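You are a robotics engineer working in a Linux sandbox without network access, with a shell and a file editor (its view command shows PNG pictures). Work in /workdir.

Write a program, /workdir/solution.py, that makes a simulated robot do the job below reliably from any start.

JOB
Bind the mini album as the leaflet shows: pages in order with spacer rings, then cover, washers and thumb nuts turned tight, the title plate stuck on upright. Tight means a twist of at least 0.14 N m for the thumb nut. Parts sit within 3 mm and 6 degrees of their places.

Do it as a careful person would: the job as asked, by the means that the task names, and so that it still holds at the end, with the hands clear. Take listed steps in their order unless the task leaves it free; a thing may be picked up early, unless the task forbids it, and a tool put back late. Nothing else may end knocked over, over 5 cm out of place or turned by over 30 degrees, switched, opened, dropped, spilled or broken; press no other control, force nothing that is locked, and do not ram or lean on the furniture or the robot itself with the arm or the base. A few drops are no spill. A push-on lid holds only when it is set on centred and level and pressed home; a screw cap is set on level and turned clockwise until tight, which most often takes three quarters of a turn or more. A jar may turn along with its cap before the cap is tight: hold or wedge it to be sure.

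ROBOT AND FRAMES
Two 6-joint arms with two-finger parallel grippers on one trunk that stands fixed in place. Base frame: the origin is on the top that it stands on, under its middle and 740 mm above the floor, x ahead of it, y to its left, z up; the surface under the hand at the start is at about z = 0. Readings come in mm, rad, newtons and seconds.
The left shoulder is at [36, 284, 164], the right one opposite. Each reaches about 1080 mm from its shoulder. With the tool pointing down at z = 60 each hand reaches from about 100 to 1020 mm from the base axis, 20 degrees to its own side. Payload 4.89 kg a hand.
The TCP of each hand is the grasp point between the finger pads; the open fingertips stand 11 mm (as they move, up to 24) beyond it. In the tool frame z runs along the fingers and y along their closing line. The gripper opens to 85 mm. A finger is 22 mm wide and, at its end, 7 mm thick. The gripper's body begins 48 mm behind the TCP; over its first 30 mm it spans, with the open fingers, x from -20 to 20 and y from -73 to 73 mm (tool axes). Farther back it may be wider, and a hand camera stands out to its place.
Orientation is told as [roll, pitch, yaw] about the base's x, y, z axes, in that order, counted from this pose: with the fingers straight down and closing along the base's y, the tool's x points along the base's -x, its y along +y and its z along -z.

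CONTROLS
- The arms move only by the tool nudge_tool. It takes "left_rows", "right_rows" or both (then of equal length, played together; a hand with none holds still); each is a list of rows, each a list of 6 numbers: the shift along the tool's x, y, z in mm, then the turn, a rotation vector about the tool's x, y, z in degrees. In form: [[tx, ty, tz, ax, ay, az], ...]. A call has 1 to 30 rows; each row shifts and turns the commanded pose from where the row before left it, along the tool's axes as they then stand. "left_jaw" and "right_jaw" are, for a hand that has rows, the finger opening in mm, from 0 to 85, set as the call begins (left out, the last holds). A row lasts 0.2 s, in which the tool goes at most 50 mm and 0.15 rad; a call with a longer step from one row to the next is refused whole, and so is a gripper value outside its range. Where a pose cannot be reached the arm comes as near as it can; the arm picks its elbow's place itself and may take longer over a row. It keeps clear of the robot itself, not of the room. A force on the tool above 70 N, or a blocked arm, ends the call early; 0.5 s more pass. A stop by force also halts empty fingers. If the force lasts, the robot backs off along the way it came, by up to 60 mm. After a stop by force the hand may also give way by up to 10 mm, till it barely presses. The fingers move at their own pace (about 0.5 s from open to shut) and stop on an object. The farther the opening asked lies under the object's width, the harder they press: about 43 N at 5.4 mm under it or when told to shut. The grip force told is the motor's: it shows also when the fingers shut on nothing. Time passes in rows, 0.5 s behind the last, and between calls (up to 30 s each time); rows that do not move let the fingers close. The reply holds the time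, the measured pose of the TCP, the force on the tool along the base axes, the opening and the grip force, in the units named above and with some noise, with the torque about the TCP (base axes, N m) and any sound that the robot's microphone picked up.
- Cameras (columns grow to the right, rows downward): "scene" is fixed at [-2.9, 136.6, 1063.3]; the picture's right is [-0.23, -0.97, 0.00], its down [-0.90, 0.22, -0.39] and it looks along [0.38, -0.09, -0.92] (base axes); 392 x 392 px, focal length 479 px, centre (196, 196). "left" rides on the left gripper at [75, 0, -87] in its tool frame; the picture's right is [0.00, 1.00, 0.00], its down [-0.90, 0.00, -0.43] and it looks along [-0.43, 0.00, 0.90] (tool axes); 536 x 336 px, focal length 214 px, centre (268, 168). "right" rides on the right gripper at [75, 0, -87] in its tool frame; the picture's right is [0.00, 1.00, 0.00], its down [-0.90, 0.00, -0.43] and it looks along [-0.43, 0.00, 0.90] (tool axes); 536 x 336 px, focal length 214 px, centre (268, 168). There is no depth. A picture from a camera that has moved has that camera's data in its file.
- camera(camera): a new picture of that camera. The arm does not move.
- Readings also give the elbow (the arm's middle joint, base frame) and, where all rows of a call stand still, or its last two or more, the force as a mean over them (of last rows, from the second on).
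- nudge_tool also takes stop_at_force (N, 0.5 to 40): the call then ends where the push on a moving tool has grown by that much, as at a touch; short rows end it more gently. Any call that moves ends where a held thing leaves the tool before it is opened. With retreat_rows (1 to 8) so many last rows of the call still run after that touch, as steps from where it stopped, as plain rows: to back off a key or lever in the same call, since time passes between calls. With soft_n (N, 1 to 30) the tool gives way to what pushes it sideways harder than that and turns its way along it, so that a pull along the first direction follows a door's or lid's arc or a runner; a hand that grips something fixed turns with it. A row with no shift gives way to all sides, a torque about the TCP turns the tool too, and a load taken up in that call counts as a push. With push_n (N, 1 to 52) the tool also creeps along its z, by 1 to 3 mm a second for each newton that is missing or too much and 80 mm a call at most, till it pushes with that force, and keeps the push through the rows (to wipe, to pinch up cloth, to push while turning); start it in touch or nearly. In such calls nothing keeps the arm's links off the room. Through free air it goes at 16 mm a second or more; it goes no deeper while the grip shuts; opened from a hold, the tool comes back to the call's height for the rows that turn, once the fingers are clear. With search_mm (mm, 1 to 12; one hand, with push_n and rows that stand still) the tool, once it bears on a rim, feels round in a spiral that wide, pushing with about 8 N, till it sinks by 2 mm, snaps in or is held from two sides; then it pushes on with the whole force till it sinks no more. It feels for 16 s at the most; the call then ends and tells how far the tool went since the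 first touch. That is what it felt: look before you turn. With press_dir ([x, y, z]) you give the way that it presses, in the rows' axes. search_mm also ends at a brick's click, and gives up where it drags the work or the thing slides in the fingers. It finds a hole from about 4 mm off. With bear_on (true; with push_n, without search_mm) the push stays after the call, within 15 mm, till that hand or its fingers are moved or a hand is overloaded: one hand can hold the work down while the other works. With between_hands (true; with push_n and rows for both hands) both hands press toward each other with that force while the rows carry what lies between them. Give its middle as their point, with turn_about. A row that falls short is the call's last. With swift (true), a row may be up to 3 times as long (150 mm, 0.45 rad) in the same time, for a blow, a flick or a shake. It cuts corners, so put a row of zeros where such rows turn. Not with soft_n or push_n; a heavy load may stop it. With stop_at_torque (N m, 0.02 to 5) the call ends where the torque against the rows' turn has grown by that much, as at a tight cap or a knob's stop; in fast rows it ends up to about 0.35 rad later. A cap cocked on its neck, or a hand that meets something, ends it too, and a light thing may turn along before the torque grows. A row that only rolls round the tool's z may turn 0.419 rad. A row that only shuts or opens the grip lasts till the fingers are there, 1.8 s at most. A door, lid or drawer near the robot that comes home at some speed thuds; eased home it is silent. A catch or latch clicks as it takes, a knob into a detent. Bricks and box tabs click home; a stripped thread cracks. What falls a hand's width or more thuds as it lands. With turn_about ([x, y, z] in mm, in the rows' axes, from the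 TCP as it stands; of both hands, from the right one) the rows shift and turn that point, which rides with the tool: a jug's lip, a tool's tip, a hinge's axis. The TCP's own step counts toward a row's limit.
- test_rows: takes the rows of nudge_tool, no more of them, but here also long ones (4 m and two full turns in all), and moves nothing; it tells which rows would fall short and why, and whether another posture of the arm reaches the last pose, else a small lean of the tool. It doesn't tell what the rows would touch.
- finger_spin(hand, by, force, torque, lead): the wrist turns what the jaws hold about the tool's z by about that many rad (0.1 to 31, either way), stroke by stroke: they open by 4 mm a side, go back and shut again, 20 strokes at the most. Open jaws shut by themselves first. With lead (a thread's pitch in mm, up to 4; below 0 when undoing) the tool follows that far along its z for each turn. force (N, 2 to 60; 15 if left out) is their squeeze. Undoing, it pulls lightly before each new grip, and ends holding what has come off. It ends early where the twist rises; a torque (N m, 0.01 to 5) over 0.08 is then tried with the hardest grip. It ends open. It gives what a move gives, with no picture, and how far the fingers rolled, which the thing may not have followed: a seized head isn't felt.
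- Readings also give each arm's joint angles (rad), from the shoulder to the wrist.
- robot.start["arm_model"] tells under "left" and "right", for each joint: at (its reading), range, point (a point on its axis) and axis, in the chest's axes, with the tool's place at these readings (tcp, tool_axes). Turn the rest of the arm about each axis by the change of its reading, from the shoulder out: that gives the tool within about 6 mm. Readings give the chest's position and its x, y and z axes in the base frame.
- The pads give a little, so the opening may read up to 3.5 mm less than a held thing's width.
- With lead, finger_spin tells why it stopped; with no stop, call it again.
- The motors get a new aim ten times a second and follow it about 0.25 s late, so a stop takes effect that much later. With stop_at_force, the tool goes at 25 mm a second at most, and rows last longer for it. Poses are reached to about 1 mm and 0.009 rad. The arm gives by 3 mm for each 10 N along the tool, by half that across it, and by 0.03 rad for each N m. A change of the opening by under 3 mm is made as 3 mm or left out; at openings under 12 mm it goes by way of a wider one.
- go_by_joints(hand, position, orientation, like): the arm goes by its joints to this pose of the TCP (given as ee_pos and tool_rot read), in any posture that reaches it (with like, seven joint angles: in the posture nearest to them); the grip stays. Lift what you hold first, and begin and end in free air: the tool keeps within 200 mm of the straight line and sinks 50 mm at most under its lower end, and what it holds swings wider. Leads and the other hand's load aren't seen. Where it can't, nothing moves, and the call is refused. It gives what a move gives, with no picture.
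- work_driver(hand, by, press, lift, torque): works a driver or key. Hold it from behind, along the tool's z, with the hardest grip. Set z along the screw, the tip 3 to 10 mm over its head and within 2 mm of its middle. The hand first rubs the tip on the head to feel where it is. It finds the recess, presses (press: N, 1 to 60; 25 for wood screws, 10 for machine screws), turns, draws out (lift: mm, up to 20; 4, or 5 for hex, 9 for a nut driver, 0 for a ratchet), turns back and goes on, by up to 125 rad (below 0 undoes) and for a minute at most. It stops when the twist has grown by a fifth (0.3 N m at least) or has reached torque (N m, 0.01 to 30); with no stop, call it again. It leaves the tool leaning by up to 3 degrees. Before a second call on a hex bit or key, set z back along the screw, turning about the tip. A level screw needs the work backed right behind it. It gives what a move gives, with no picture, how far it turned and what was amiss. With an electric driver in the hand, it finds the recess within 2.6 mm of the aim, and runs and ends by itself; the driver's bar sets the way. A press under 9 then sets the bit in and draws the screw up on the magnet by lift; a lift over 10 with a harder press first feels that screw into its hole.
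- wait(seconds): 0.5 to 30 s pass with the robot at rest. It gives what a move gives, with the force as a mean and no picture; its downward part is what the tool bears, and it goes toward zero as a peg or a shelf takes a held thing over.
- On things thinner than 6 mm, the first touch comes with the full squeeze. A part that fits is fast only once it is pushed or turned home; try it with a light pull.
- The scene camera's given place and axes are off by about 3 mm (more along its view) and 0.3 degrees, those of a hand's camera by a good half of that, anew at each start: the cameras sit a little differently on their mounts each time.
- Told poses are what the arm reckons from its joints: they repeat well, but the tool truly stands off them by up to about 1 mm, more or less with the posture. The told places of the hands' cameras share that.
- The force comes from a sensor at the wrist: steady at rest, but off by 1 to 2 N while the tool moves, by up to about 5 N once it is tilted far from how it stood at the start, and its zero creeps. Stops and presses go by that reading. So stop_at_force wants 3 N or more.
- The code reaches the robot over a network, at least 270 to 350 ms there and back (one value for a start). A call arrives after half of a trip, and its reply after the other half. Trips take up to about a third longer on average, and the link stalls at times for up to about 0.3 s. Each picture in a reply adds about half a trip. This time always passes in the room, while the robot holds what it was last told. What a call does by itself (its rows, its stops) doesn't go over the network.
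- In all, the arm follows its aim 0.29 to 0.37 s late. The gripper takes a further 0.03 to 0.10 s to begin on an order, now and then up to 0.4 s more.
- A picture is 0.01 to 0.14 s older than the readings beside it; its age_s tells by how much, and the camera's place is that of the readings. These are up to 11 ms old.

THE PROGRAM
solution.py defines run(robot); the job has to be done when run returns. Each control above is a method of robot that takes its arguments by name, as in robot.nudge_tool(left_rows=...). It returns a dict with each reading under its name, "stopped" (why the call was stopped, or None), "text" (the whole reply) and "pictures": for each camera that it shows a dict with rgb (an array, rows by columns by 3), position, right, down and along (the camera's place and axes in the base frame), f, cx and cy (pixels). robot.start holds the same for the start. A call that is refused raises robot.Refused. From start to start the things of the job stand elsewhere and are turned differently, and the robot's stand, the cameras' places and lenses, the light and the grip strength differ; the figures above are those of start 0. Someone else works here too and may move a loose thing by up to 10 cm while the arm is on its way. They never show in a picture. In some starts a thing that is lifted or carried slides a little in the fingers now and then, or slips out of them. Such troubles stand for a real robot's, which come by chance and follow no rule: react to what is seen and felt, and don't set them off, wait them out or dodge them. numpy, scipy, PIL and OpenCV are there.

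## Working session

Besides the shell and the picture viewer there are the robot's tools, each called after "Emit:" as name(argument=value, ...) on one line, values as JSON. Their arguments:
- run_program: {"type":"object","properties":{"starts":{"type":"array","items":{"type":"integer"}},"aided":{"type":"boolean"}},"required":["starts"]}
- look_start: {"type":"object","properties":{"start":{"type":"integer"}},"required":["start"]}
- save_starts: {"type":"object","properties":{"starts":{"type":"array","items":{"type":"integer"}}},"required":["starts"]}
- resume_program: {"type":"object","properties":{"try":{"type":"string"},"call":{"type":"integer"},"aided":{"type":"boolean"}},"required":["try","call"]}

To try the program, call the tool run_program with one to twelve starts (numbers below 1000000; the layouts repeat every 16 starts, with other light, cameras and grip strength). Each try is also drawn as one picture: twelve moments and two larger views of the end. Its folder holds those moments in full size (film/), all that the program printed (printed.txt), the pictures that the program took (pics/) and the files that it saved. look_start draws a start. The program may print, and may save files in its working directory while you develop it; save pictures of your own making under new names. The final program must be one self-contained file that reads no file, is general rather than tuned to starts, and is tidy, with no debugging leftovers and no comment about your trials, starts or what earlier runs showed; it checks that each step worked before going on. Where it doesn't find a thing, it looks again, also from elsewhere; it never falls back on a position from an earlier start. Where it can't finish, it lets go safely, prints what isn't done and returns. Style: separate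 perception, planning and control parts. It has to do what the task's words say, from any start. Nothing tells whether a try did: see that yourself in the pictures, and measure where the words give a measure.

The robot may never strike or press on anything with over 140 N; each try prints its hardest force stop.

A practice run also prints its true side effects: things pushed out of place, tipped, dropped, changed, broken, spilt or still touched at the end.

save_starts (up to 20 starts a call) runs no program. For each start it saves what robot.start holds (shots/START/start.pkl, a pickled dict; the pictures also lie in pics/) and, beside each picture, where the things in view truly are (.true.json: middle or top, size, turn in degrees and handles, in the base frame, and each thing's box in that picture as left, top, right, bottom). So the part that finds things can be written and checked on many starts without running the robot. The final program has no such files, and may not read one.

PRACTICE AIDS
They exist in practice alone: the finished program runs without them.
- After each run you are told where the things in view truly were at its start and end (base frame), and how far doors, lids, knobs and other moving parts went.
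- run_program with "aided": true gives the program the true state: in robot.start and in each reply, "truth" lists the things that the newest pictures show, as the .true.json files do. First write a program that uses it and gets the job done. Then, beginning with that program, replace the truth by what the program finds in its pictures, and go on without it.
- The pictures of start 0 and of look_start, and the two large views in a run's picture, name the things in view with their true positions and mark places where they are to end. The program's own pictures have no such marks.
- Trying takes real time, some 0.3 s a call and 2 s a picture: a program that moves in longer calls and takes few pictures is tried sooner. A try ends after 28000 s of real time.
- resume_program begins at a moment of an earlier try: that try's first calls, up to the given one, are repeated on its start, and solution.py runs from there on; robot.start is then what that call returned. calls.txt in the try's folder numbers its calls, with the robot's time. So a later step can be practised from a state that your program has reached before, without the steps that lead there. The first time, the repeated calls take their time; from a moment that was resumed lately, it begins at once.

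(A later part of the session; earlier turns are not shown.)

```bash
cd /workdir && cat src/d_planning.py
```

```text
# ======================================================================================
# Planning: free space
# ======================================================================================

TRAVEL_HEIGHT = 122.0       # TCP height at which the fingers and their load clear the posts
JAW_ROOM = 11.0             # how much wider than a part the fingers stand around it
TIP_ROOM = 1.3              # how far the fingertips keep over the floor
JOINT_ROOM = 88.0           # how far the middles of the arm's joints keep from the table, the walls and the leaflet


@dataclass
class Block:
    """An upright obstacle whose footprint is a rectangle with rounded corners."""
    pose: Pose
    half: tuple
    top: float
    radius: float = 0.0
    margin: float = 5.0         # the room that the hand likes to leave around it
    is_certain: bool = True

    def distance(self, points):
        """How far beside it the nearest of those points stays that don't pass over it."""
        beyond = abs(self.pose.inv()(points[points[:, 2] < self.top + 0.5])[:, :2]) - self.half + self.radius
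        gaps = np.linalg.norm(np.maximum(beyond, 0), axis=1) + np.minimum(beyond.max(1), 0) - self.radius
        return gaps.min(initial=np.inf)


def blocks_around(part):
    kind, half = part.kind, np.array(part.kind.size[:2]) / 2
    if part.is_level and kind.boxes:
        return [Block(part.pose @ Pose((x, 0, 0)), (a / 2, b / 2), part.pose.p[2] + height) for x, a, b, height in kind.boxes]
    return [Block(flat(part.middle, part.pose.yaw), half, part.heights[1], radius=half[0] * kind.is_round)]


def blocks_under(part):
    """The blocks that a flat part is laid out on: two bars under a long one, else one under its middle."""
    half, top = np.array(part.kind.size[:2]) / 2, part.pose.p[2]
    if half[1] > 50:
        return [Block(part.pose @ Pose((0, y, 0)), (half[0] - 7, 6), top) for y in (-30, 30)]
    return [Block(part.pose, half - 4, top)]


@functools.lru_cache
def hand_points(jaw):
    """Points on the fingers, the gripper's body, the camera and the wrist, in the tool's frame."""
    def grid(xs, ys, z):
        return [(x, y, z) for x in xs for y in ys]

    points = []
    for z, half, inner, outer in finger_sections(jaw)[:-1]:
        points += grid(np.linspace(-half, half, 5), (-outer, -inner, inner, outer), z)
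    points += grid((-20, 0, 20), np.linspace(-73, 73, 7), -48) + grid((50, 75, 102), (-25, 0, 25), -66)
    points += [(radius * math.cos(a), radius * math.sin(a), z)
               for radius, z in ((45, -78), (66, -190)) for a in np.arange(12) * np.pi / 6]
    return np.array(points)


def lowest_point(pose, jaw):
    return pose(hand_points(jaw))[:, 2].min()


class Layout:
    """What is known of the workplace: the board, what stands around it, and the loose and the bound parts."""

    def __init__(self, board):
        self.board = board
        back = board @ BACK_ON_BOARD
        self.loose, self.bound = [], [Sighting(BACK, back)]
        self.pedestals = []     # middles of the parts that were found laid out on blocks
        self.doubted = []       # places where a close look didn't bear out a sighting
        self.fixtures = [Block(board, np.array(BOARD.size[:2]) / 2, BOARD.size[2], margin=3),
                         *(Block(back @ Pose((x * i, y * j, 0)), half, back.p[2] + 5, margin=3)
                           for x, y, *half in JIG_STOPS for i in (-1, 1) for j in (-1, 1)),
                         *(Block(back @ Pose((-BACK.seat_x, y, 0)), (4, 4), STUD_TOP + 4, radius=4) for y in (-POST_Y, POST_Y)),
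                         Block(board @ Pose((WALL_X + 200, 0, 0)), (200, 1000), 2000, margin=20)]
        for top in np.arange(10, LEAFLET_HEIGHT + 10, 10):
            depth = WALL_X - LEAFLET_FOOT - LEAFLET_RUN * (top - 10) / LEAFLET_HEIGHT
            self.fixtures.append(Block(board @ Pose((WALL_X - depth / 2, 0, 0)), (depth / 2, LEAFLET_HALF_WIDTH + 3), top, margin=10))
        for side in (-1, 1):        # other people's things lie beside the board
            self.fixtures.append(Block(board @ Pose((0, side * 500, 0)), (220, 135), 120, margin=10, is_certain=False))

    def note_pedestals(self):
        """Count the blocks that the flat parts are laid out on among the fixtures."""
        for part in self.loose:
            lift = part.heights[0] - surface_height(self.board, part.middle)
            if part.is_level and not isinstance(part.kind, Cylinder) and abs(lift - PEDESTAL) < 3:
                self.pedestals.append(part.middle)
                self.fixtures += blocks_under(part)

    def is_on_pedestal(self, part):
        return part.is_level and any(np.linalg.norm(part.middle - middle) < 4 for middle in self.pedestals)

    def is_in_the_way(self, part):
        return any(covers(other, part.middle, 10) for other in self.loose + self.bound if other is not part)

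    def doubts(self, part):
        return sum(apart(part.middle, place) < 6 for place in self.doubted)

    def is_plausible(self, part):
        """Whether something known bears a part, and close looks haven't belied it there twice."""
        foot = np.array([(*part.middle[:2], part.heights[0] - 5)])
        is_borne = foot[0, 2] < 0 or any(b.is_certain and b.distance(foot) < part.kind.size[1] / 2 for b in self.obstacles())
        return is_borne and self.doubts(part) < 2

    def obstacles(self, without=None):
        return self.fixtures + [block for part in self.loose + self.bound if part is not without for block in blocks_around(part)]

    def has_room_for_arm(self, side, pose):
        x, y, z = self.board.inv()(arm_joints(side, pose)).T
        slope = math.atan2(LEAFLET_HEIGHT, LEAFLET_RUN)
        off_leaflet = np.hypot(np.maximum(z * math.cos(slope) - (x - LEAFLET_FOOT) * math.sin(slope), 0),
                               np.maximum(abs(y) - LEAFLET_HALF_WIDTH, 0))
        return min(WALL_X - x.max(), y.min() - WALL_Y, z.min(), off_leaflet.min()) > JOINT_ROOM

    @property
    def home(self):
        return tool((*self.board.p[:2], 170))

    def route(self, start, goal, height=TRAVEL_HEIGHT):
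        """Up, across and down again, keeping in front of the leaflet on the way."""
        ends = [pose.at_height(max(pose.p[2], height)) for pose in (start, goal)]
        gates = [pose + self.board.R[:, 0] * min(0, LEAFLET_FOOT - 25 - self.board.inv()(pose.p)[0]) for pose in ends]
        return [ends[0], *gates, ends[1], goal]


def crowding(pose, jaw, blocks):
    """How badly the hand would be hemmed in at a pose; infinite where it would touch something."""
    points, cost = pose(hand_points(jaw)), 0.0
    for block in blocks:
        distance = block.distance(points)
        if distance < 0.7 and block.is_certain:
            return math.inf
        cost += max(0.0, 1 - distance / block.margin) * (10 if block.is_certain else 1)
    return cost


# ======================================================================================
# Planning: where to look from, how to grasp, where to set down
# ======================================================================================

# Views of the workplace: x and y of the target on the board, distance, yaw, lean, roll.
ALBUM_ORBIT = [(0, 0, 300, 0, 0, 0), (10, 0, 200, -60, 0, 0), (10, 0, 200, -120, 0, 0), (10, 0, 210, 0, -25, 0),
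               (10, 0, 200, 0, 0, 20), (10, 0, 200, 0, 15, -20), (10, 0, 200, 60, 0, 0), (10, 0, 200, 120, 0, 0),
               (-20, 250, 310, 90, 15, 0)]
SURVEY = [ALBUM_ORBIT[0], (-170, 0, 300, 0, -25, 0), (-170, -170, 300, -20, -25, 0), (-20, -250, 310, -90, 15, 0),
          (150, -260, 320, -60, 15, 0), *ALBUM_ORBIT[1:-1], (-150, 200, 320, 120, 15, 0), ALBUM_ORBIT[-1],
          (150, 260, 320, 60, 15, 0)]
SECOND_SURVEY = [(x, y, 240, yaw, lean, 0) for x, y, yaw, lean in (
    (100, 130, 0, 0), (110, 300, 45, 10), (220, 290, 80, 10), (-30, 330, 30, -10), (-130, 230, 0, -30),
    (-230, 130, 0, -35), (-90, 80, 0, -10), (-220, -40, 0, -30), (-90, -100, 0, -10), (-200, -200, -20, -25),
    (-60, -300, -45, 0), (110, -300, -60, 10), (220, -290, -80, 10), (100, -130, 0, 0), (90, 0, 0, 0))]
OVERVIEWS = [tool((380, 40, 320)), tool((380, 160, 340)), tool((380, -80, 340)), tool((450, 40, 380), lean=10)]


def look_pose(target, distance, yaw=0.0, lean=0.0, roll=0.0):
    """Tool pose whose camera has a point in the clear part of its picture."""
    R = tool((0, 0, 0), yaw, lean, roll).R
    return Pose(np.asarray(target) - R @ (CAMERA_ON_TOOL.p + distance * CLEAR_GAZE), R)


def survey_poses(board, views):
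    return [look_pose(board((x, y, BOARD.size[2])), *rest) for x, y, *rest in views]


def search_poses(layout, point):
    """Poses with room for the hand from which the surroundings of a point are seen."""
    target = (*point[:2], BOARD.size[2])
    poses = [look_pose(target, 250, yaw, lean) for yaw, lean in
             ((-70, 10), (-35, -20), (0, 10), (0, -25), (35, -20), (70, 10), (115, 20))]
    return [pose for pose in poses if crowding(pose + (0, 0, -20), 85, layout.fixtures) < 1]


def album_poses(album, level):
    """Two poses from which the top of the stack is seen from almost straight above."""
    return [tool(album((30, y, max(level + 80, TRAVEL_HEIGHT))), album.yaw) for y in (28, -28)]


def park_pose(side, swing=0.0):
    """An arm's waiting pose, high up; a swing inward takes its shoulder out of the other arm's way."""
    x, y, _ = turn("z", -swing) @ (430, -133, 0)
    sign = 1 if side == "left" else -1
    return tool((60 + x, sign * (420 + y), 600), -sign * swing)


@dataclass(eq=False)
class Grasp:
    """A way to take a part: the tool's yaw and lean, and how far toward the camera the part lies in the fingers."""
    part: Sighting
    floor: float
    yaw: float
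    lean: float = 0.0
    shift: float = 0.0
    miss: tuple = (0, 0, 0)     # how far off its planned pose the tool stood when the fingers closed

    travel_height = TRAVEL_HEIGHT
    slants = ((0, 0), (-20, 0), (20, 0), (-45, 0))      # leans and rolls that the part may be laid down with

    @property
    def width(self):
        return self.part.kind.grip_width

    @property
    def squeezes(self):
        return self.part.kind.squeezes

    @property
    def opening(self):
        return self.width + JAW_ROOM

    @property
    def is_square(self):
        """Whether the tool stands at right angles to the part's face."""
        return not isinstance(self.part.kind, Cylinder) or (self.part.is_level and not self.lean)

    @property
    def frame(self):
        """The part's pose, with a ring or a nut counted as turned with the tool."""
        part = self.part
        if isinstance(part.kind, Cylinder) and self.is_square:
            return part.pose @ flat((0, 0, 0), self.yaw - part.pose.yaw)
        return part.pose

    @property
    def pose(self):
        kind, frame = self.part.kind, self.frame
        if self.is_square:
            heading = wrap(self.yaw - frame.yaw)
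            heading = heading if kind.is_round else math.copysign(90, heading)
            pose = frame @ tool((kind.grip_x, 0, kind.grip_tips + tip_length(self.width)), heading)
        else:
            pose = tool(self.part.middle, self.yaw, self.lean)
        return self.over_floor(pose @ Pose((-self.shift, 0, 0)))

    def over_floor(self, pose):
        too_low = max(0.0, self.floor + TIP_ROOM - lowest_point(pose, self.width))
        return pose @ Pose((0, 0, too_low / pose.R[2, 2]))

    def backed_off(self, distance):
        return self.pose @ Pose((0, 0, -distance)) if self.is_square else self.pose + (0, 0, distance)

    @property
    def is_grazing(self):
        """Whether the part is so thin and lies so low that the fingertips have to graze what it lies on."""
        return self.part.kind.grip_tips < 0 and lowest_point(self.pose, self.width) < self.floor + TIP_ROOM + 0.1

    @property
    def hold(self):
        """The part's pose in the tool's frame."""
        return (self.pose @ Pose(self.miss)).inv() @ self.frame

    @property
    def laying_slant(self):
        """The tool's slant at which the part, when it is let go, comes nearest to falling the right way up."""
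        return min(self.slants, key=lambda slant: self.laid_tilt(slant) + abs(sum(slant)) / 10)

    def laid_tilt(self, slant):
        return max(35.0, self.part.kind.tilt(tool((0, 0, 0), 0, *slant) @ self.hold))

    @property
    def suits_album(self):
        """A ring has to sit toward the pads' front edge, which else would meet the page's photo."""
        is_centred = 1 <= self.shift <= 4 if self.part.kind is RING else self.shift == 0
        return is_centred and self.is_square

    def look_poses(self, is_cramped):
        return [self.pose @ Pose((0 if is_cramped else -45, 0, -95)), self.backed_off(35)]


class EdgePinch(Grasp):
    """A pinch at the upper edge of a page or cover that leans steeply, from which it is laid on its back."""
    is_square = False
    travel_height = TRAVEL_HEIGHT + 50
    slants = ((0, -45), (0, 45))
    squeezes = (20,)
    depth = 13.0

    @property
    def width(self):
        return self.part.kind.rise

    @property
    def pose(self):
        outward, _, normal = self.part.pose.R.T
        inward, across = -outward * np.sign(outward[2]), normal * np.sign(normal @ turn("z", self.yaw)[:, 1])
        reach = self.depth - self.part.kind.size[0] / 2 - tip_length(self.width)
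        return Pose(self.part.pose((0, 0, self.width / 2)) + reach * inward,
                    np.column_stack([np.cross(across, inward), across, inward]))

    def backed_off(self, distance):
        return self.pose @ Pose((0, 0, -distance))

    def look_poses(self, is_cramped):
        aside = unit(self.part.pose.R[:, 2] * (1, 1, 0))
        return [tool(self.part.middle + aside * distance + (0, 0, 100), self.yaw) for distance in (60, 30)]


class Flip(Grasp):
    """A slanting grasp across one end of a page or cover that lies on its face, from which it is swung over."""
    is_square = False
    travel_height = TRAVEL_HEIGHT + 100
    squeezes = COVER.squeezes
    swing = 118.0

    @property
    def slants(self):
        return ((self.lean + self.swing, 0),)

    @property
    def end(self):
        """The end of the sheet that is taken, as the sign of its y."""
        return np.sign(self.part.pose.R[:, 1] @ turn("z", self.yaw)[:, 0])

    @property
    def width(self):
        return self.part.kind.size[0]

    @property
    def pose(self):
        corner = self.part.pose((0, self.end * TAB_Y, 10))
        R = self.part.pose.R @ turn("x", 180) @ tool((0, 0, 0), -90 * self.end, self.lean).R
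        return self.over_floor(Pose(corner, R) @ Pose((11, 0, -tip_length(self.width))))

    def look_poses(self, is_cramped):
        return [look_pose(self.part.middle, distance, self.yaw, lean) for distance, lean in ((220, 10 - 20 * is_cramped), (175, -30))]


def grasp_options(part):
    """The yaws and leans that a part can be taken with, each with the shifts to try."""
    kind = part.kind
    if not kind.is_round:
        return [(wrap(part.pose.yaw + side), 0, (0,)) for side in (90, -90) if part.pose.tilt < 65]
    if isinstance(kind, Cylinder) and 15 < part.pose.tilt < 165:
        axis = math.degrees(math.atan2(part.pose.R[1, 2], part.pose.R[0, 2]))
        return [(wrap(axis + aside + about), 0, range(-8, 9, 2)) for aside in (0, -10, 10, -20, 20) for about in (0, 180)]
    shifts = (1.5, 4, -5, 6.5, -8, 8) if kind is RING else (0, -4, 4, -8, 8)
    options = [(yaw, 0, shifts) for yaw in range(-165, 166, 15)]
    if isinstance(kind, Cylinder):      # leaning pads reach low only at one corner
        leans = (-18, 18, 35) if part.pose.tilt > 90 else (-18, 18)
        options += [(yaw, lean, np.copysign((7, 2), lean)) for lean in leans for yaw in range(-150, 151, 30)]
    return options


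def plan_grasps(layout, part):
    """For each yaw and lean that leaves the hand room, the best grasp of a part; the best of all first."""
    blocks, ground = layout.obstacles(without=part), surface_height(layout.board, part.middle)
    floors = [ground] + [part.heights[0]] * int(part.heights[0] > ground + 3)

    def cost(grasp):
        return (crowding(grasp.pose, grasp.opening, blocks) + abs(grasp.yaw - 1) / 60 + abs(grasp.lean) / 3
                + 0.7 * abs(grasp.shift) + 15 * (not grasp.suits_album) + 20 * abs(grasp.hold.R[1, 2])
                + grasp.laid_tilt(grasp.laying_slant) + 5 * (grasp.floor > ground))

    ranked = [min(((cost(g), g) for g in (Grasp(part, floor, yaw, lean, shift) for floor in floors for shift in shifts)), key=first)
              for yaw, lean, shifts in grasp_options(part)]
    if part.kind in SHEETS and abs(part.pose.R[2, 0]) > 0.65:
        ranked += [(cost(g), g) for g in (EdgePinch(part, ground, wrap(part.pose.yaw + side)) for side in (90, -90))]
    if part.kind in SHEETS and part.pose.tilt > 145:
        flips = [Flip(part, ground, wrap(part.pose.yaw + side), lean) for side in (90, -90) for lean in (-55, -42)]
        ranked += [(cost(g) + g.lean, g) for g in flips]
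    return [grasp for price, grasp in sorted(ranked, key=first) if price < math.inf]


def hook(part, album):
    """The hole by which a sheet hangs on a post, if it does."""
    return next((hole for hole, y in itertools.product(part.holes, (-POST_Y, POST_Y))
                 if apart(hole, album((0, y, 0))) < 4 and hole[2] < STUD_TOP + 2), None)


def plan_unhooking(grasp, album):
    """Tool poses that lift a sheet off a post that it hangs on, after levelling it, since it would jam aslant."""
    hole = hook(grasp.part, album)
    if hole is None or not grasp.is_square:
        return []
    arc = [grasp.part.levelling(hole, k / 5) @ grasp.pose for k in range(1, 6)]
    return arc + [arc[-1].at_height(TRAVEL_HEIGHT)]


def plan_shoves(layout, part):
    """Strokes of the shut fingers, as first and last pose, that push a part to where it lies free; the best first."""
    blocks, ground = layout.obstacles(without=part), surface_height(layout.board, part.middle)
    rim, height = part.rim, max(ground, part.heights[0]) + TIP_ROOM + tip_length(0)

    def room(points):
        return min(block.distance(points) for block in blocks if block.is_certain)

    ranked = []
    for heading in range(0, 360, 30) if part.kind.is_round else part.pose.yaw + np.arange(4) * 90:
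        ahead, aside, _ = turn("z", heading).T
        if not part.kind.is_round and abs(ahead @ part.pose.R[:, 2]) > 0.4:
            continue        # it would topple
        behind = part.middle + ahead * (((rim - part.middle) @ ahead).min() - 15)
        for length in (25, 50, 75, 100):
            stages = [ahead * s for s in np.arange(0, length + 1, 12.5)]
            jam = min(room(rim), 0) - min(room(rim + stage) for stage in stages)
            landing = room((rim + stages[-1]) * (1, 1, 0) + (0, 0, ground + 1))
            for offset, yaw in itertools.product((0,) if part.kind.is_round else (0, -10, 10), (heading, heading + 180)):
                start = tool(behind + aside * offset, wrap(yaw)).at_height(height)
                cost = (max(crowding(start + stage, 0, blocks) for stage in stages) + 4 * max(jam, 0) - 2 * min(landing, 15)
                        + length / 15 + abs(offset) / 10 + abs(start.yaw) / 60)
                ranked.append((cost, (start, start + ahead * (length + 4))))
    return [stroke for cost, stroke in sorted(ranked, key=first)[:12] if cost < math.inf]


def plan_set_downs(layout, grasp):
    """Tool poses that leave a held part lying: on the pedestal that it came from, or on a free spot of the board."""
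    kind, hold = grasp.part.kind, grasp.hold
    if layout.is_on_pedestal(grasp.part):
        return [grasp.pose]
    blocks, ranked = layout.obstacles(), []
    for yaw in (0,) if kind.is_round else (math.copysign(90, grasp.yaw), 0):
        R = tool((0, 0, 0), yaw, *grasp.laying_slant).R
        held = Sighting(kind, Pose(R=R) @ hold)
        lowest = min(lowest_point(Pose(R=R), grasp.width), held.heights[0])
        rim = (held if kind.is_round else held.fallen).rim * (1, 1, 0)
        for x, y in itertools.product(range(-110, 111, 20), range(-190, 191, 20)):
            spot = layout.board((x, y, BOARD.size[2] + 1)) - held.middle * (1, 1, 0)
            room = min(block.distance(spot + rim) for block in blocks)
            pose = Pose(spot - (0, 0, lowest), R)
            ranked.append((crowding(pose, grasp.opening, blocks) - min(room, 42) + math.hypot(x + 70, y) / 30, pose))
    return [pose for cost, pose in sorted(ranked, key=first)[:12] if cost < math.inf]
```

```bash
cd /workdir && cat src/e_control.py
```

```text
# ======================================================================================
# Control: one arm
# ======================================================================================

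STILL = [0.0] * 6
MOST_ROWS = 30
ROOMY_X = 540.0     # a hand that is nearer than this has free air over it
GIVE = 0.25         # mm that the arm yields along the tool for each newton


class Mishap(Exception):
    """Something went wrong that another attempt may mend."""


class Arm:
    """Moves an arm through poses of the base frame, keeping track of its commanded pose."""

    def __init__(self, robot, side):
        self.robot, self.side, self.reply = robot, side, robot.start
        self.aim = self.pose
        self.calibration = Calibration()

    def reading(self, name):
        return self.reply[f"{self.side}_{name}"]

    @property
    def pose(self):
        return Pose(self.reading("ee_pos"), Rotation.from_euler("xyz", self.reading("tool_rot")).as_matrix() @ FINGERS_DOWN)

    @property
    def opening(self):
        return self.reading("gripper_width")

    def look(self):
        picture = self.robot.camera(camera=self.side)["pictures"][self.side]
        return View(picture, self.pose.p, self.opening, self.calibration)

    def rows_along(self, path, step=45.0, swing=0.13):
        """Rows that lead through poses in straight lines; large turns go by way of yaw 0, not of 180."""
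        rows, start = [], self.aim
        for goal in path:
            halfway = [tool((start.p + goal.p) / 2, (start.yaw + goal.yaw) / 2)] * (abs(start.yaw - goal.yaw) > 150)
            for end in halfway + [goal]:
                shift, twist = start.R.T @ (end.p - start.p), spin_vector(start.R.T @ end.R)
                count = math.ceil(max(np.linalg.norm(shift) / step, np.linalg.norm(twist) / swing) - 1e-6)
                rows += [np.r_[spin(twist * i / count).T @ shift / count, np.degrees(twist) / count].tolist()
                         for i in range(count)]
                start = end
        return rows or [STILL]

    def can_reach(self, *path):
        try:
            reply = self.robot.test_rows(**{f"{self.side}_rows": self.rows_along(path, 400, 1.5)})
        except self.robot.Refused:
            return False
        return "every row is in reach" in reply["text"]

    def play(self, rows, jaw=None, **options):
        """Run rows; gives the reason if they were stopped."""
        if jaw is not None:
            options[f"{self.side}_jaw"] = float(np.clip(jaw, 0, 85))
        for n in range(0, len(rows), MOST_ROWS):
            self.reply = self.robot.nudge_tool(**{f"{self.side}_rows": rows[n:n + MOST_ROWS]}, **options)
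            if self.reply["stopped"]:
                break
        return self.reply["stopped"]

    def give_up_move(self, reason):
        self.aim = self.pose
        raise Mishap(f"the {self.side} arm stopped: {reason}")

    def move(self, *path, jaw=None, step=45.0):
        """Go through poses where nothing is to be touched."""
        goal = path[-1]
        for way in (path, [goal]):
            stop = self.play(self.rows_along(way, step) + [STILL], jaw)
            error, twist = self.pose.p - goal.p, spin_vector(self.pose.R @ goal.R.T)
            miss = max(*abs(error), *abs(twist) * 100)
            if stop or not 3 < miss < 8 or np.linalg.norm(self.reading("ft_force")) > 7:
                break
            self.aim = self.pose
        if stop or miss > 3:
            self.give_up_move(stop or "it fell short")
        gain = 0.2 * (np.linalg.norm(self.reading("ft_force")) < 2.5)
        self.aim = Pose(goal.p + gain * error, spin(gain * twist) @ goal.R)

    def feel(self, goal, step, force):
        """Go straight toward a pose, by steps that set the pace; tells whether something was touched."""
        stop = self.play(self.rows_along([goal], step), stop_at_force=force)
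        if stop and "as much" not in stop:
            self.give_up_move(stop)
        self.aim = self.pose if stop else goal
        return bool(stop)

    def lower(self, z, step=0.6, force=3.0):
        """Feel down to a height; tells whether something was touched."""
        start = self.aim
        is_touching = z <= start.p[2] and self.feel(start.at_height(z), step, force)
        self.aim = start.at_height(self.aim.p[2])
        return is_touching

    def rise(self, z):
        """Get up to a height from a pose that may be close under the pinboard, or behind the leaflet's top."""
        for _ in range(4):
            if self.aim.p[0] < ROOMY_X or not self.feel(self.aim + (-45, 0, 0), 5, 5):
                break
            self.feel(self.aim + (3, 0, 15), 5, 5)
        self.move(self.aim.at_height(max(z, self.aim.p[2])))

    def set_jaw(self, opening):
        if self.play([STILL] * 3, opening):
            self.aim = self.pose

    def push(self, rows, force):
        """Run rows that end where they began while bearing down with a force."""
        stop = self.play(rows, push_n=force)
        if stop:
            self.give_up_move(stop)
        self.aim = self.aim.at_height(self.pose.p[2] - GIVE * force)

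    def bear_down(self, depth):
        """Press for a while by aiming under the surface that the tool touches; gives the force."""
        deep = self.aim + (0, 0, -depth)
        stop = self.play(self.rows_along([deep], 0.8) + [STILL] * 14)
        if stop:
            self.give_up_move(stop)
        self.aim = deep
        return self.reading("ft_force")[2]

    def weigh(self):
        """The downward force on the tool at rest."""
        self.play([STILL] * 4)
        return -self.reading("ft_force")[2]

    def grip_force(self, readings):
        forces = []
        for _ in range(readings):
            self.play([STILL])
            forces.append(self.reading("grip_force"))
        return np.mean(forces)

    def spin(self, pitch, home):
        """Turn a nut clockwise stroke by stroke, then the open hand back to a pose; tells whether the twist rose."""
        self.reply = self.robot.finger_spin(hand=self.side, by=31, force=15, torque=0.2, lead=pitch)
        stop, wound = self.reply["stopped"], 90 - wrap(self.pose.yaw + 90)
        self.play([[0, 0, 0, 0, 0, -wound / 15]] * 15)
        self.aim = self.pose
        self.move(home)
        return bool(stop)


# ======================================================================================
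# Control: handling the parts
# ======================================================================================

WIGGLE_RADII = (1.2, 1.6, 2.2, 2.8, 1.6, 3.4, 2.2, 1.2)
SEAT_LEEWAY = 1.1
BACKING_OFF = 25.0  # how far the hand draws back from what it has let go
ASTRIDE = 12.0      # opening at which the fingertips stand on either side of a post
THREAD_PITCH = 0.8
BEARING_TWIST, FINAL_TWIST = 0.16, 0.25     # N m
STICKING_DEPTH, LEAST_STICKING_FORCE = 7.0, 8.0


def is_gripping(arm, width):
    return abs(arm.opening - width) < 2


def take(arm, grasp):
    """Lower the open fingers around a part, close them and check that it is between them."""
    pose, kind, width = grasp.pose, grasp.part.kind, grasp.width
    arm.move(grasp.backed_off(35), grasp.backed_off(kind.size[2] + 8))
    if arm.feel(pose, 2.0, 5) and arm.aim.p[2] > pose.p[2] + 1:
        raise Mishap("the fingers met something on their way down")
    if grasp.is_grazing:        # the fingers grow longer as they close
        arm.lower(pose.p[2] - 8)
        arm.move(arm.aim @ Pose((0, 0, tip_length(grasp.opening) - tip_length(width) + 0.2)))
    for squeeze in grasp.squeezes:
        if kind is PLATE:       # the jaw doesn't follow small changes
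            arm.set_jaw(width + 4)
        arm.set_jaw(width - squeeze)
        if arm.grip_force(3 if kind is PLATE else 1) > kind.firm_grip:
            break
    if not is_gripping(arm, width):
        arm.set_jaw(grasp.opening)
        raise Mishap("the fingers didn't close on it")
    grasp.miss = pose.inv()(arm.pose.p) * (1, 0, 1)
    if grasp.is_grazing and grasp.part.is_level:
        grasp.miss[2] = lowest_point(pose, width) - grasp.part.heights[0]


def let_go(arm, width):
    arm.set_jaw(width + 8)
    arm.move(arm.aim @ Pose((0, 0, -BACKING_OFF)))


def shove(arm, start, end):
    """Come down with shut fingers behind a part and push it along."""
    arm.set_jaw(0)
    if arm.lower(start.p[2], step=2.5, force=5) and arm.aim.p[2] > start.p[2] + 2:
        raise Mishap("the fingers met something on their way down")
    arm.feel(end, 4.0, 5)
    arm.move(arm.aim + 3 * unit(start.p - end.p))


def wiggle(arm, radius):
    """Circle under a light push, so that a part caught on a post's end or shoulder drops over it."""
    t = np.arange(21)
    spiral = np.minimum(t / 18 * radius, (20 - t) / 2)[:, None] * np.column_stack([np.cos(0.9 * t), np.sin(0.9 * t)])
    arm.push([[*shift, 0, 0, 0, 0] for shift in np.diff(spiral, axis=0).tolist()], 2.5)


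def check_grip(arm, kind):
    if not is_gripping(arm, kind.grip_width):
        raise Mishap("it has left the fingers")


def slide_on(arm, kind, ledges, seat):
    """Lower the held part over the posts, past ledges that it may catch on, to its seat; all are TCP heights."""
    weight, leeway = arm.weigh(), SEAT_LEEWAY
    for radius in WIGGLE_RADII:
        any(arm.lower(z + 2.5, step=2.5, force=5) or arm.lower(z - 3.5) for z in (*ledges, seat))
        check_grip(arm, kind)
        gap = arm.aim.p[2] - seat
        if gap < leeway:
            return
        leeway += 0.9 * (gap < 4)
        wiggle(arm, radius)
    caught = arm.aim
    arm.move(caught + (0, 0, 4))
    if arm.weigh() - weight < 0.8:
        raise Mishap("it doesn't slide down the posts")
    arm.lower(caught.p[2])      # the album hangs on it, so it has taken hold


def rub_down(arm, pose):
    """Rub down what has caught on a post, with the fingertips astride it; at a pose they meet it when it is seated."""
    for radius in WIGGLE_RADII[:3]:
        if not arm.lower(pose.p[2] - 1, step=1.2) or arm.aim.p[2] < pose.p[2] + SEAT_LEEWAY:
            return
        wiggle(arm, radius)


def twist(arm, pose, torque):
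    """Grip a nut hard and give it one slow stroke; tells whether the twist rose to a torque."""
    arm.move(pose @ Pose(R=turn("z", -30)), jaw=NUT.grip_width + JAW_ROOM)
    arm.set_jaw(0)
    stop = arm.play([[0, 0, 0, 0, 0, 2.0]] * MOST_ROWS, stop_at_torque=torque) if is_gripping(arm, NUT.grip_width) else None
    arm.aim = arm.pose
    arm.set_jaw(NUT.grip_width + JAW_ROOM)
    return "torque grew" in (stop or "")


def tighten(arm, pose):
    """Turn a nut till it bears, and on to the final twist or as far as the pads hold; tells whether it bore."""
    if not any(twist(arm, pose, BEARING_TWIST) for _ in range(3)):
        return False
    twist(arm, pose, FINAL_TWIST)
    return True


def press_on(arm, point, yaw):
    """Press on a point with one corner of the shut fingertips, since a light part can cling to their flat ends."""
    tip, half, _, edge = finger_sections(0)[0]
    pose = tool(point, yaw, lean=20, roll=20) @ Pose((-half, edge, -tip))
    arm.move(pose + (0, 0, 15), jaw=0)
    is_pressed = arm.lower(pose.p[2] + 2, step=2.5) or arm.lower(pose.p[2] - 7)
    is_pressed = is_pressed and arm.bear_down(STICKING_DEPTH) > LEAST_STICKING_FORCE
    arm.move(pose + (0, 0, 3), step=1.0)
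    if not is_pressed:
        raise Mishap("it wasn't felt under the fingertip")
```

```bash
cd /workdir && cat src/f_job.py
```

```text
# ======================================================================================
# The job
# ======================================================================================

ATTEMPTS = 9


class Unfinished(Exception):
    """The job can't be taken any further."""


def insist(action, *arguments):
    """Do something, and once more if a mishap cuts it short."""
    try:
        action(*arguments)
    except Mishap as mishap:
        print(f"Trying again, as {mishap}")
        action(*arguments)


class Job:
    """Works through the leaflet with one arm at a time, while the other waits out of the way."""

    def __init__(self, robot):
        self.arm, self.other = Arm(robot, "left"), Arm(robot, "right")
        self.other_swing = 0
        self.sheet, *self.to_do = leaflet_steps()       # the uppermost flat part, and what is to come
        self.nuts = [step for step in self.to_do if step.kind is NUT]
        self.layout = self.album = self.grasp = None
        self.is_offered = False                         # whether the part at hand has been brought to its seat

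    def run(self):
        insist(self.find_workplace)
        while self.to_do:
            step = self.to_do[0]
            self.bind(step)
            self.layout.bound.append(Sighting(step.kind, self.album @ step.seat))
            if step is self.nuts[-1]:
                insist(self.check_nuts)
            print(f"bound: {self.to_do.pop(0)}")

    # -- the two arms

    def route_to(self, goal):
        return self.layout.route(self.arm.aim, goal, self.grasp.travel_height if self.grasp else TRAVEL_HEIGHT)

    def travel(self, goal, jaw=None):
        self.arm.move(*self.route_to(goal), jaw=jaw)

    def can_reach(self, *path):
        has_room = not self.layout or all(self.layout.has_room_for_arm(self.arm.side, pose) for pose in path)
        return has_room and self.arm.can_reach(*path)

    def climb(self):
        """Go up to where the way home is free, veering away from the trunk if that hems the arm in."""
        start = self.arm.aim
        for veer in (0, 25, 50, 80):
            above = (start + unit(start.p * (1, 1, 0)) * veer).at_height(max(start.p[2], TRAVEL_HEIGHT))
            if self.can_reach(above, *self.layout.route(above, self.layout.home)):
                self.arm.move(above)
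                return

    def swing_other(self, swing):
        if swing != self.other_swing:
            self.travel(self.layout.home)
            self.other.move(park_pose(self.other.side, swing))
            self.other_swing = swing

    def use_arm(self, side):
        if side != self.arm.side:
            self.swing_other(0)
            self.travel(self.layout.home)
            self.arm.move(park_pose(self.arm.side))
            self.arm, self.other = self.other, self.arm
            self.arm.move(self.layout.home + (40, 0, 80))
            if not self.arm.calibration.done:
                calibrate(self.look_from(survey_poses(self.layout.board, ALBUM_ORBIT)))
            self.measure_album()

    # -- looking

    def look_from(self, poses):
        """Pictures from those of some poses high over the work that the arm can reach."""
        views = []
        for pose in poses:
            way_back = [self.layout.home] if self.layout else []
            for path in ([pose], way_back + [pose])[:1 + len(way_back)]:
                if self.can_reach(*path, *way_back):
                    self.arm.move(*path, jaw=85)
                    views.append(self.arm.look())
                    break
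        return views

    def find_workplace(self):
        self.other.rise(400)
        self.other.move(park_pose(self.other.side))
        self.arm.rise(320)
        views, board = [], None
        for pose in OVERVIEWS:
            if board is None:
                views += self.look_from([pose])
                board = find_board(views)
        if board is None:
            raise Unfinished("the board with the back cover isn't to be seen")
        views += self.look_from(survey_poses(board, SURVEY))
        if not calibrate(views):
            views += self.look_from(survey_poses(board, SECOND_SURVEY))
            calibrate(views)
        self.layout = Layout(refine_board(board, views))
        self.album = self.layout.bound[0].pose @ self.sheet.seat.inv()
        self.take_stock(views, self.layout.board.p, 450)
        self.layout.note_pedestals()
        self.arm.move(self.layout.home)
        self.measure_album()

    def missing_kinds(self):
        """Kinds of which fewer parts are known than are still to be bound."""
        return [kind for kind in LOOSE_KINDS
                if sum(p.kind is kind for p in self.layout.loose) < sum(s.kind is kind for s in self.to_do)]

    def take_stock(self, views, middle, half):
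        """Add the missing parts that some views show around a point to the layout."""
        layout = self.layout
        for strays in (False, True):
            found = Search(views, layout.board, middle, half, layout.bound + layout.loose).run(self.missing_kinds(), strays)
            for part in sorted(found, key=lambda p: -p.score - 0.2 * (surface_height(layout.board, p.middle) > 0)):
                if part.kind in self.missing_kinds() and (not strays or layout.is_plausible(part)):
                    layout.loose.append(part)

    def search(self, poses, middle, half):
        self.swing_other(0)
        self.travel(self.layout.home)
        views = self.look_from(poses)
        self.arm.move(self.layout.home)
        self.take_stock(views, middle, half)

    def search_near(self, place):
        self.search(search_poses(self.layout, place), place, 180)

    def search_everywhere(self, views):
        self.use_arm("left")
        self.search(survey_poses(self.layout.board, views), self.layout.board.p, 480)

    def look_for(self, kind):
        """The loose parts of a kind: first those that lie on other things, then the surest and nearest."""
        for views in (None, SURVEY, SECOND_SURVEY):
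            if views:
                self.search_everywhere(views)
            parts = [p for p in self.layout.loose if p.kind is kind]
            if parts:
                return sorted(parts, key=lambda p: (not self.layout.is_in_the_way(p), not p.is_level, p.score < 0.7,
                                                    apart(p.middle, self.album.p)))
        raise Unfinished(f"no loose {kind.name} is to be seen")

    def view_album(self):
        views = []
        for pose in sorted(album_poses(self.album, self.sheet.seat.p[2]), key=lambda p: apart(p.p, self.arm.aim.p)):
            self.travel(pose, jaw=70)
            views.append(self.arm.look())
        return views

    def fit_seated(self, step, views):
        """A part's sighting at its seat, or None if it isn't seen there."""
        seat = self.album.at_height(0) @ step.seat
        part = fit(step.kind, seat, views, (2, 2, 1, 0, 0, 2 * (not step.kind.is_round)), skip="hole")
        is_there = (is_sure(part, 0.5) and np.linalg.norm(part.pose.p - seat.p) < 2.5
                    and abs(wrap(part.pose.yaw - seat.yaw)) < 4)
        return part if is_there else None

    def measure_album(self, views=None):
        """Measure where the posts stand from the uppermost flat part."""
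        views, guess = views or self.view_album(), self.album.at_height(0) @ self.sheet.seat
        fits = [fit(self.sheet.kind, guess, views, (5, 5, 1, 0, 0, 3), spans, skip="hole") for spans in ((4, 3, 2, 2), (9, 6, 4, 2))]
        sheet = max(fits, key=lambda s: s.score)
        if is_sure(sheet, 0.55):
            self.album = sheet.pose @ self.sheet.seat.inv()

    def is_bound(self, step):
        views = self.view_album()
        if step.kind.is_round or step.kind is PLATE:
            self.measure_album(views)
        part = self.fit_seated(step, views)
        if not part:
            views = self.look_from([look_pose(self.album(step.seat.p), 190, yaw) for yaw in (-50, 50)])
            part = self.fit_seated(step, views)
        if part and not step.kind.is_round and step.kind is not PLATE:
            self.sheet = step
        self.measure_album(views)
        return bool(part) and (step.kind is not PLATE or (fills_frame(part.pose, views) and is_upright(part.pose, views)))

    # -- fetching

    def reachable_grasp(self, grasps, step):
        """The first grasp that the working arm can look at, reach and bring to the album, with its look poses."""
        for grasp in grasps:
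            over_album = (self.album @ step.seat @ grasp.hold.inv()).at_height(TRAVEL_HEIGHT)
            goal = over_album if grasp.suits_album else self.layout.home
            for is_cramped in (False, True):
                far, near = grasp.look_poses(is_cramped)
                if crowding(far, grasp.opening, self.layout.fixtures) < 3 + 10 * is_cramped and self.can_reach(
                        *self.route_to(far), near, grasp.pose, *self.layout.route(grasp.pose, goal, grasp.travel_height)):
                    return grasp, is_cramped
        return None

    def choose_grasp(self, step):
        """Choose a part, an arm and a grasp, and bring that arm into play."""
        parts = self.look_for(step.kind)
        plans = functools.lru_cache(functools.partial(plan_grasps, self.layout))
        turns = [(side, swing) for side in ("left", "right") for swing in (0, 45)]
        for side, swing in turns:
            self.use_arm(side)
            self.swing_other(swing)
            for part in parts:
                choice = self.reachable_grasp(plans(part), step)
                if choice:
                    return choice
        self.layout.loose.remove(parts[0])
        self.push_free(parts[0])
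        raise Mishap("neither hand could get at it")

    def push_free(self, part):
        """Push a part that can't be grasped out of its nook, and see where it has come to lie."""
        strokes = plan_shoves(self.layout, part) if hook(part, self.album) is None else []
        for side in (self.arm.side, self.other.side) if strokes else ():
            self.use_arm(side)
            for start, end in strokes:
                if self.can_reach(*self.route_to(start), end, *self.layout.route(end, self.layout.home)):
                    self.travel(start.at_height(max(part.heights[1] + 30, start.p[2])), jaw=0)
                    shove(self.arm, start, end)
                    self.search_near(end.p)
                    return

    def look_closely(self, grasp, is_cramped):
        """Measure a part anew from two poses on the way down to it.

        One that fits the first picture alone has been moved in between, unless a search finds it
        in the same place: then it is only hidden from nearby.
        """
        first_seen, views = grasp.part, []
        for n, (spans, least) in enumerate((((7, 5, 3, 2), 0.6), ((4, 3, 2, 2), 0.74))):
            pose = grasp.look_poses(is_cramped)[n]
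            above = pose.at_height(max(pose.p[2], TRAVEL_HEIGHT - 15))
            self.arm.move(*([above, pose] if n else self.route_to(pose)), jaw=grasp.opening)
            views.append(self.arm.look())
            part = fit_again(grasp.part, views, spans)
            if is_sure(part, least if grasp.is_square else 0.45) and apart(part.middle, first_seen.middle) < 6:
                grasp.part = part
            elif not (n and grasp.part.score > 0.8 and self.layout.doubts(first_seen)):
                self.layout.doubted.append(first_seen.middle)
                self.search_near(first_seen.middle)
                raise Mishap("it isn't where it was seen")

    def fetch(self, step):
        """Look closely at a part, pick it up and keep the grasp."""
        grasp, is_cramped = self.choose_grasp(step)
        self.layout.loose.remove(grasp.part)
        self.look_closely(grasp, is_cramped)
        if not grasp.part.is_level:
            grasp = next((g for g in plan_grasps(self.layout, grasp.part)
                          if abs(g.yaw - grasp.yaw) < 30 and (g.lean, g.width) == (grasp.lean, grasp.width)), grasp)
        self.grasp = grasp
        take(self.arm, grasp)
        unhooking = plan_unhooking(grasp, self.album)
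        if unhooking:
            self.arm.move(*unhooking, step=3.0)

    def set_down(self):
        """Lay the held part down."""
        grasp, kind = self.grasp, self.grasp.part.kind
        for pose in plan_set_downs(self.layout, grasp):
            above, behind = pose + (0, 0, 20), pose @ Pose((0, 0, -BACKING_OFF))
            if self.can_reach(*self.route_to(above), pose, behind, *self.layout.route(behind, self.layout.home)):
                self.travel(above)
                self.arm.lower(pose.p[2] - (0.5 if kind is PLATE else 3), step=0.8)
                self.arm.move(self.arm.aim + (0, 0, 0.5))
                let_go(self.arm, grasp.width)
                return
        raise Unfinished(f"there is no place to set down the {kind.name}")

    def is_holding(self):
        """Whether the part is still in the fingers; the opening doesn't tell for the lightly gripped plate."""
        if not self.grasp or not is_gripping(self.arm, self.grasp.width):
            return False
        return (self.grasp.part.kind is not PLATE or self.arm.grip_force(3) > 0.6
                or fit_in_hand(PLATE, self.grasp.hold, self.arm.look()).score > 0.65)

    def recover(self, step):
        """Get the hand free after a mishap; tells whether the part could be settled on its seat, or else finds it."""
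        was_taken = bool(self.grasp)
        self.arm.set_jaw(None)
        if self.is_holding():
            self.set_down()
            self.is_offered = False
        elif was_taken:
            let_go(self.arm, self.grasp.width)
        self.grasp, last_place = None, self.arm.aim.p
        self.climb()
        if self.is_offered and self.settles(step):
            return True
        if was_taken or self.is_offered:
            self.search_near(last_place)
            if step.kind in self.missing_kinds():
                if not self.is_offered and apart(last_place, self.album(step.seat.p)) < 30 and self.settles(step):
                    return True
                self.search_everywhere(SURVEY)
        self.measure_album()
        self.is_offered = False
        return False

    # -- binding

    def checked_hold(self):
        """Where the part sits in the fingers by a new picture."""
        kind, hold = self.grasp.part.kind, self.grasp.hold
        part = fit_in_hand(kind, hold, self.arm.look())
        if not self.is_holding() or part.score < 0.4 or np.linalg.norm(part.pose.p - hold.p) > 1.8:
            raise Mishap("it has shifted in the fingers")
        return part.pose

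    def put_on(self, step):
        """Carry the held part to the album and let it go on its seat."""
        arm, kind, seat = self.arm, step.kind, self.album @ step.seat
        self.travel((seat @ self.grasp.hold.inv()).at_height(TRAVEL_HEIGHT))
        seated = seat @ self.checked_hold().inv()
        rise = seated.p[2] - step.seat.p[2]
        self.is_offered = True
        if kind is PLATE:
            arm.move(seated + (0, 0, 4))
            arm.lower(seated.p[2] - 0.7)
        else:
            arm.move(seated.at_height(STUD_TOP + rise + 2.5))
            ledges = [STUD_TOP + rise, SHAFT_TOP + rise]
            if kind is NUT:
                slide_on(arm, kind, ledges[:1], THREAD_START + rise)
            else:       # under a washer the fingertips reach the cover first, and it drops the rest of the way
                slide_on(arm, kind, ledges, seated.p[2] - kind.grip_tips * (kind is WASHER))
        check_grip(arm, kind)
        self.grasp = None
        if kind is NUT:
            self.screw_down(step)
        let_go(arm, kind.grip_width)
        if kind is PLATE:
            self.stick_on(step)

    def nut_pose(self, step):
        return tool(self.album(step.seat.p + (0, 0, NUT.grip_tips + tip_length(NUT.grip_width))), self.album.yaw)

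    def screw_down(self, step):
        pose = self.nut_pose(step)
        for _ in range(7):
            if self.arm.spin(THREAD_PITCH, pose + (0, 0, 2.5)) and tighten(self.arm, pose):
                return
        raise Unfinished(f"the {step} doesn't turn tight")

    def check_nuts(self):
        """Try both nuts again, since drawing one tight can slacken the other."""
        for step in self.nuts:
            self.travel(self.nut_pose(step), jaw=NUT.grip_width + JAW_ROOM)
            if not tighten(self.arm, self.nut_pose(step)):
                self.screw_down(step)

    def stick_on(self, step):
        self.arm.set_jaw(0)
        insist(press_on, self.arm, self.album(step.seat.p + (0, 0, PLATE.size[2])), self.album.yaw)

    def settle(self, step):
        """Finish the work on a part that was let go at its seat, in case it is there."""
        if step.kind is PLATE:
            self.travel(self.arm.aim.at_height(TRAVEL_HEIGHT))
            self.stick_on(step)
        elif step.kind is NUT:
            self.travel(self.nut_pose(step) + (0, 0, 4), jaw=NUT.grip_width + JAW_ROOM)
            self.arm.set_jaw(NUT.grip_width - 8)
            if is_gripping(self.arm, NUT.grip_width):
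                self.screw_down(step)
            let_go(self.arm, NUT.grip_width)
        else:
            for y in (step.seat.p[1],) if step.kind.is_round else (POST_Y, -POST_Y):
                pose = tool(self.album((0, y, step.seat.p[2] + step.kind.rise + tip_length(ASTRIDE))), self.album.yaw)
                self.travel(pose.at_height(TRAVEL_HEIGHT), jaw=ASTRIDE)
                rub_down(self.arm, pose)

    def settles(self, step):
        with contextlib.suppress(Mishap):
            self.settle(step)
        return self.is_bound(step)

    def bind(self, step):
        """Bring a part to its seat and see that it is there, mending mishaps on the way."""
        self.is_offered = False
        for attempt in range(ATTEMPTS):
            try:
                if attempt and self.recover(step):
                    return
                self.fetch(step)
                if not self.grasp.suits_album:
                    raise Mishap("it has to be laid down and taken anew")
                self.put_on(step)
                if self.is_bound(step):
                    return
                raise Mishap("it isn't seen on its seat")
            except Mishap as mishap:
                print(f"{step}: {mishap}")
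        raise Unfinished(f"the {step} couldn't be bound")

    def withdraw(self):
        """Let go of whatever is held and take the hand clear of the work."""
        if self.layout:
            if self.is_holding():
                self.set_down()
            self.travel(self.layout.home + (0, 0, 100), jaw=60)


def run(robot):
    job = Job(robot)
    for stage in (job.run, job.withdraw):
        try:
            stage()
        except (Unfinished, Mishap, robot.Refused) as reason:
            print(f"Stopped: {reason}")
    print("Not done: " + "; ".join(map(str, job.to_do)) if job.to_do else "The album is bound.")
```

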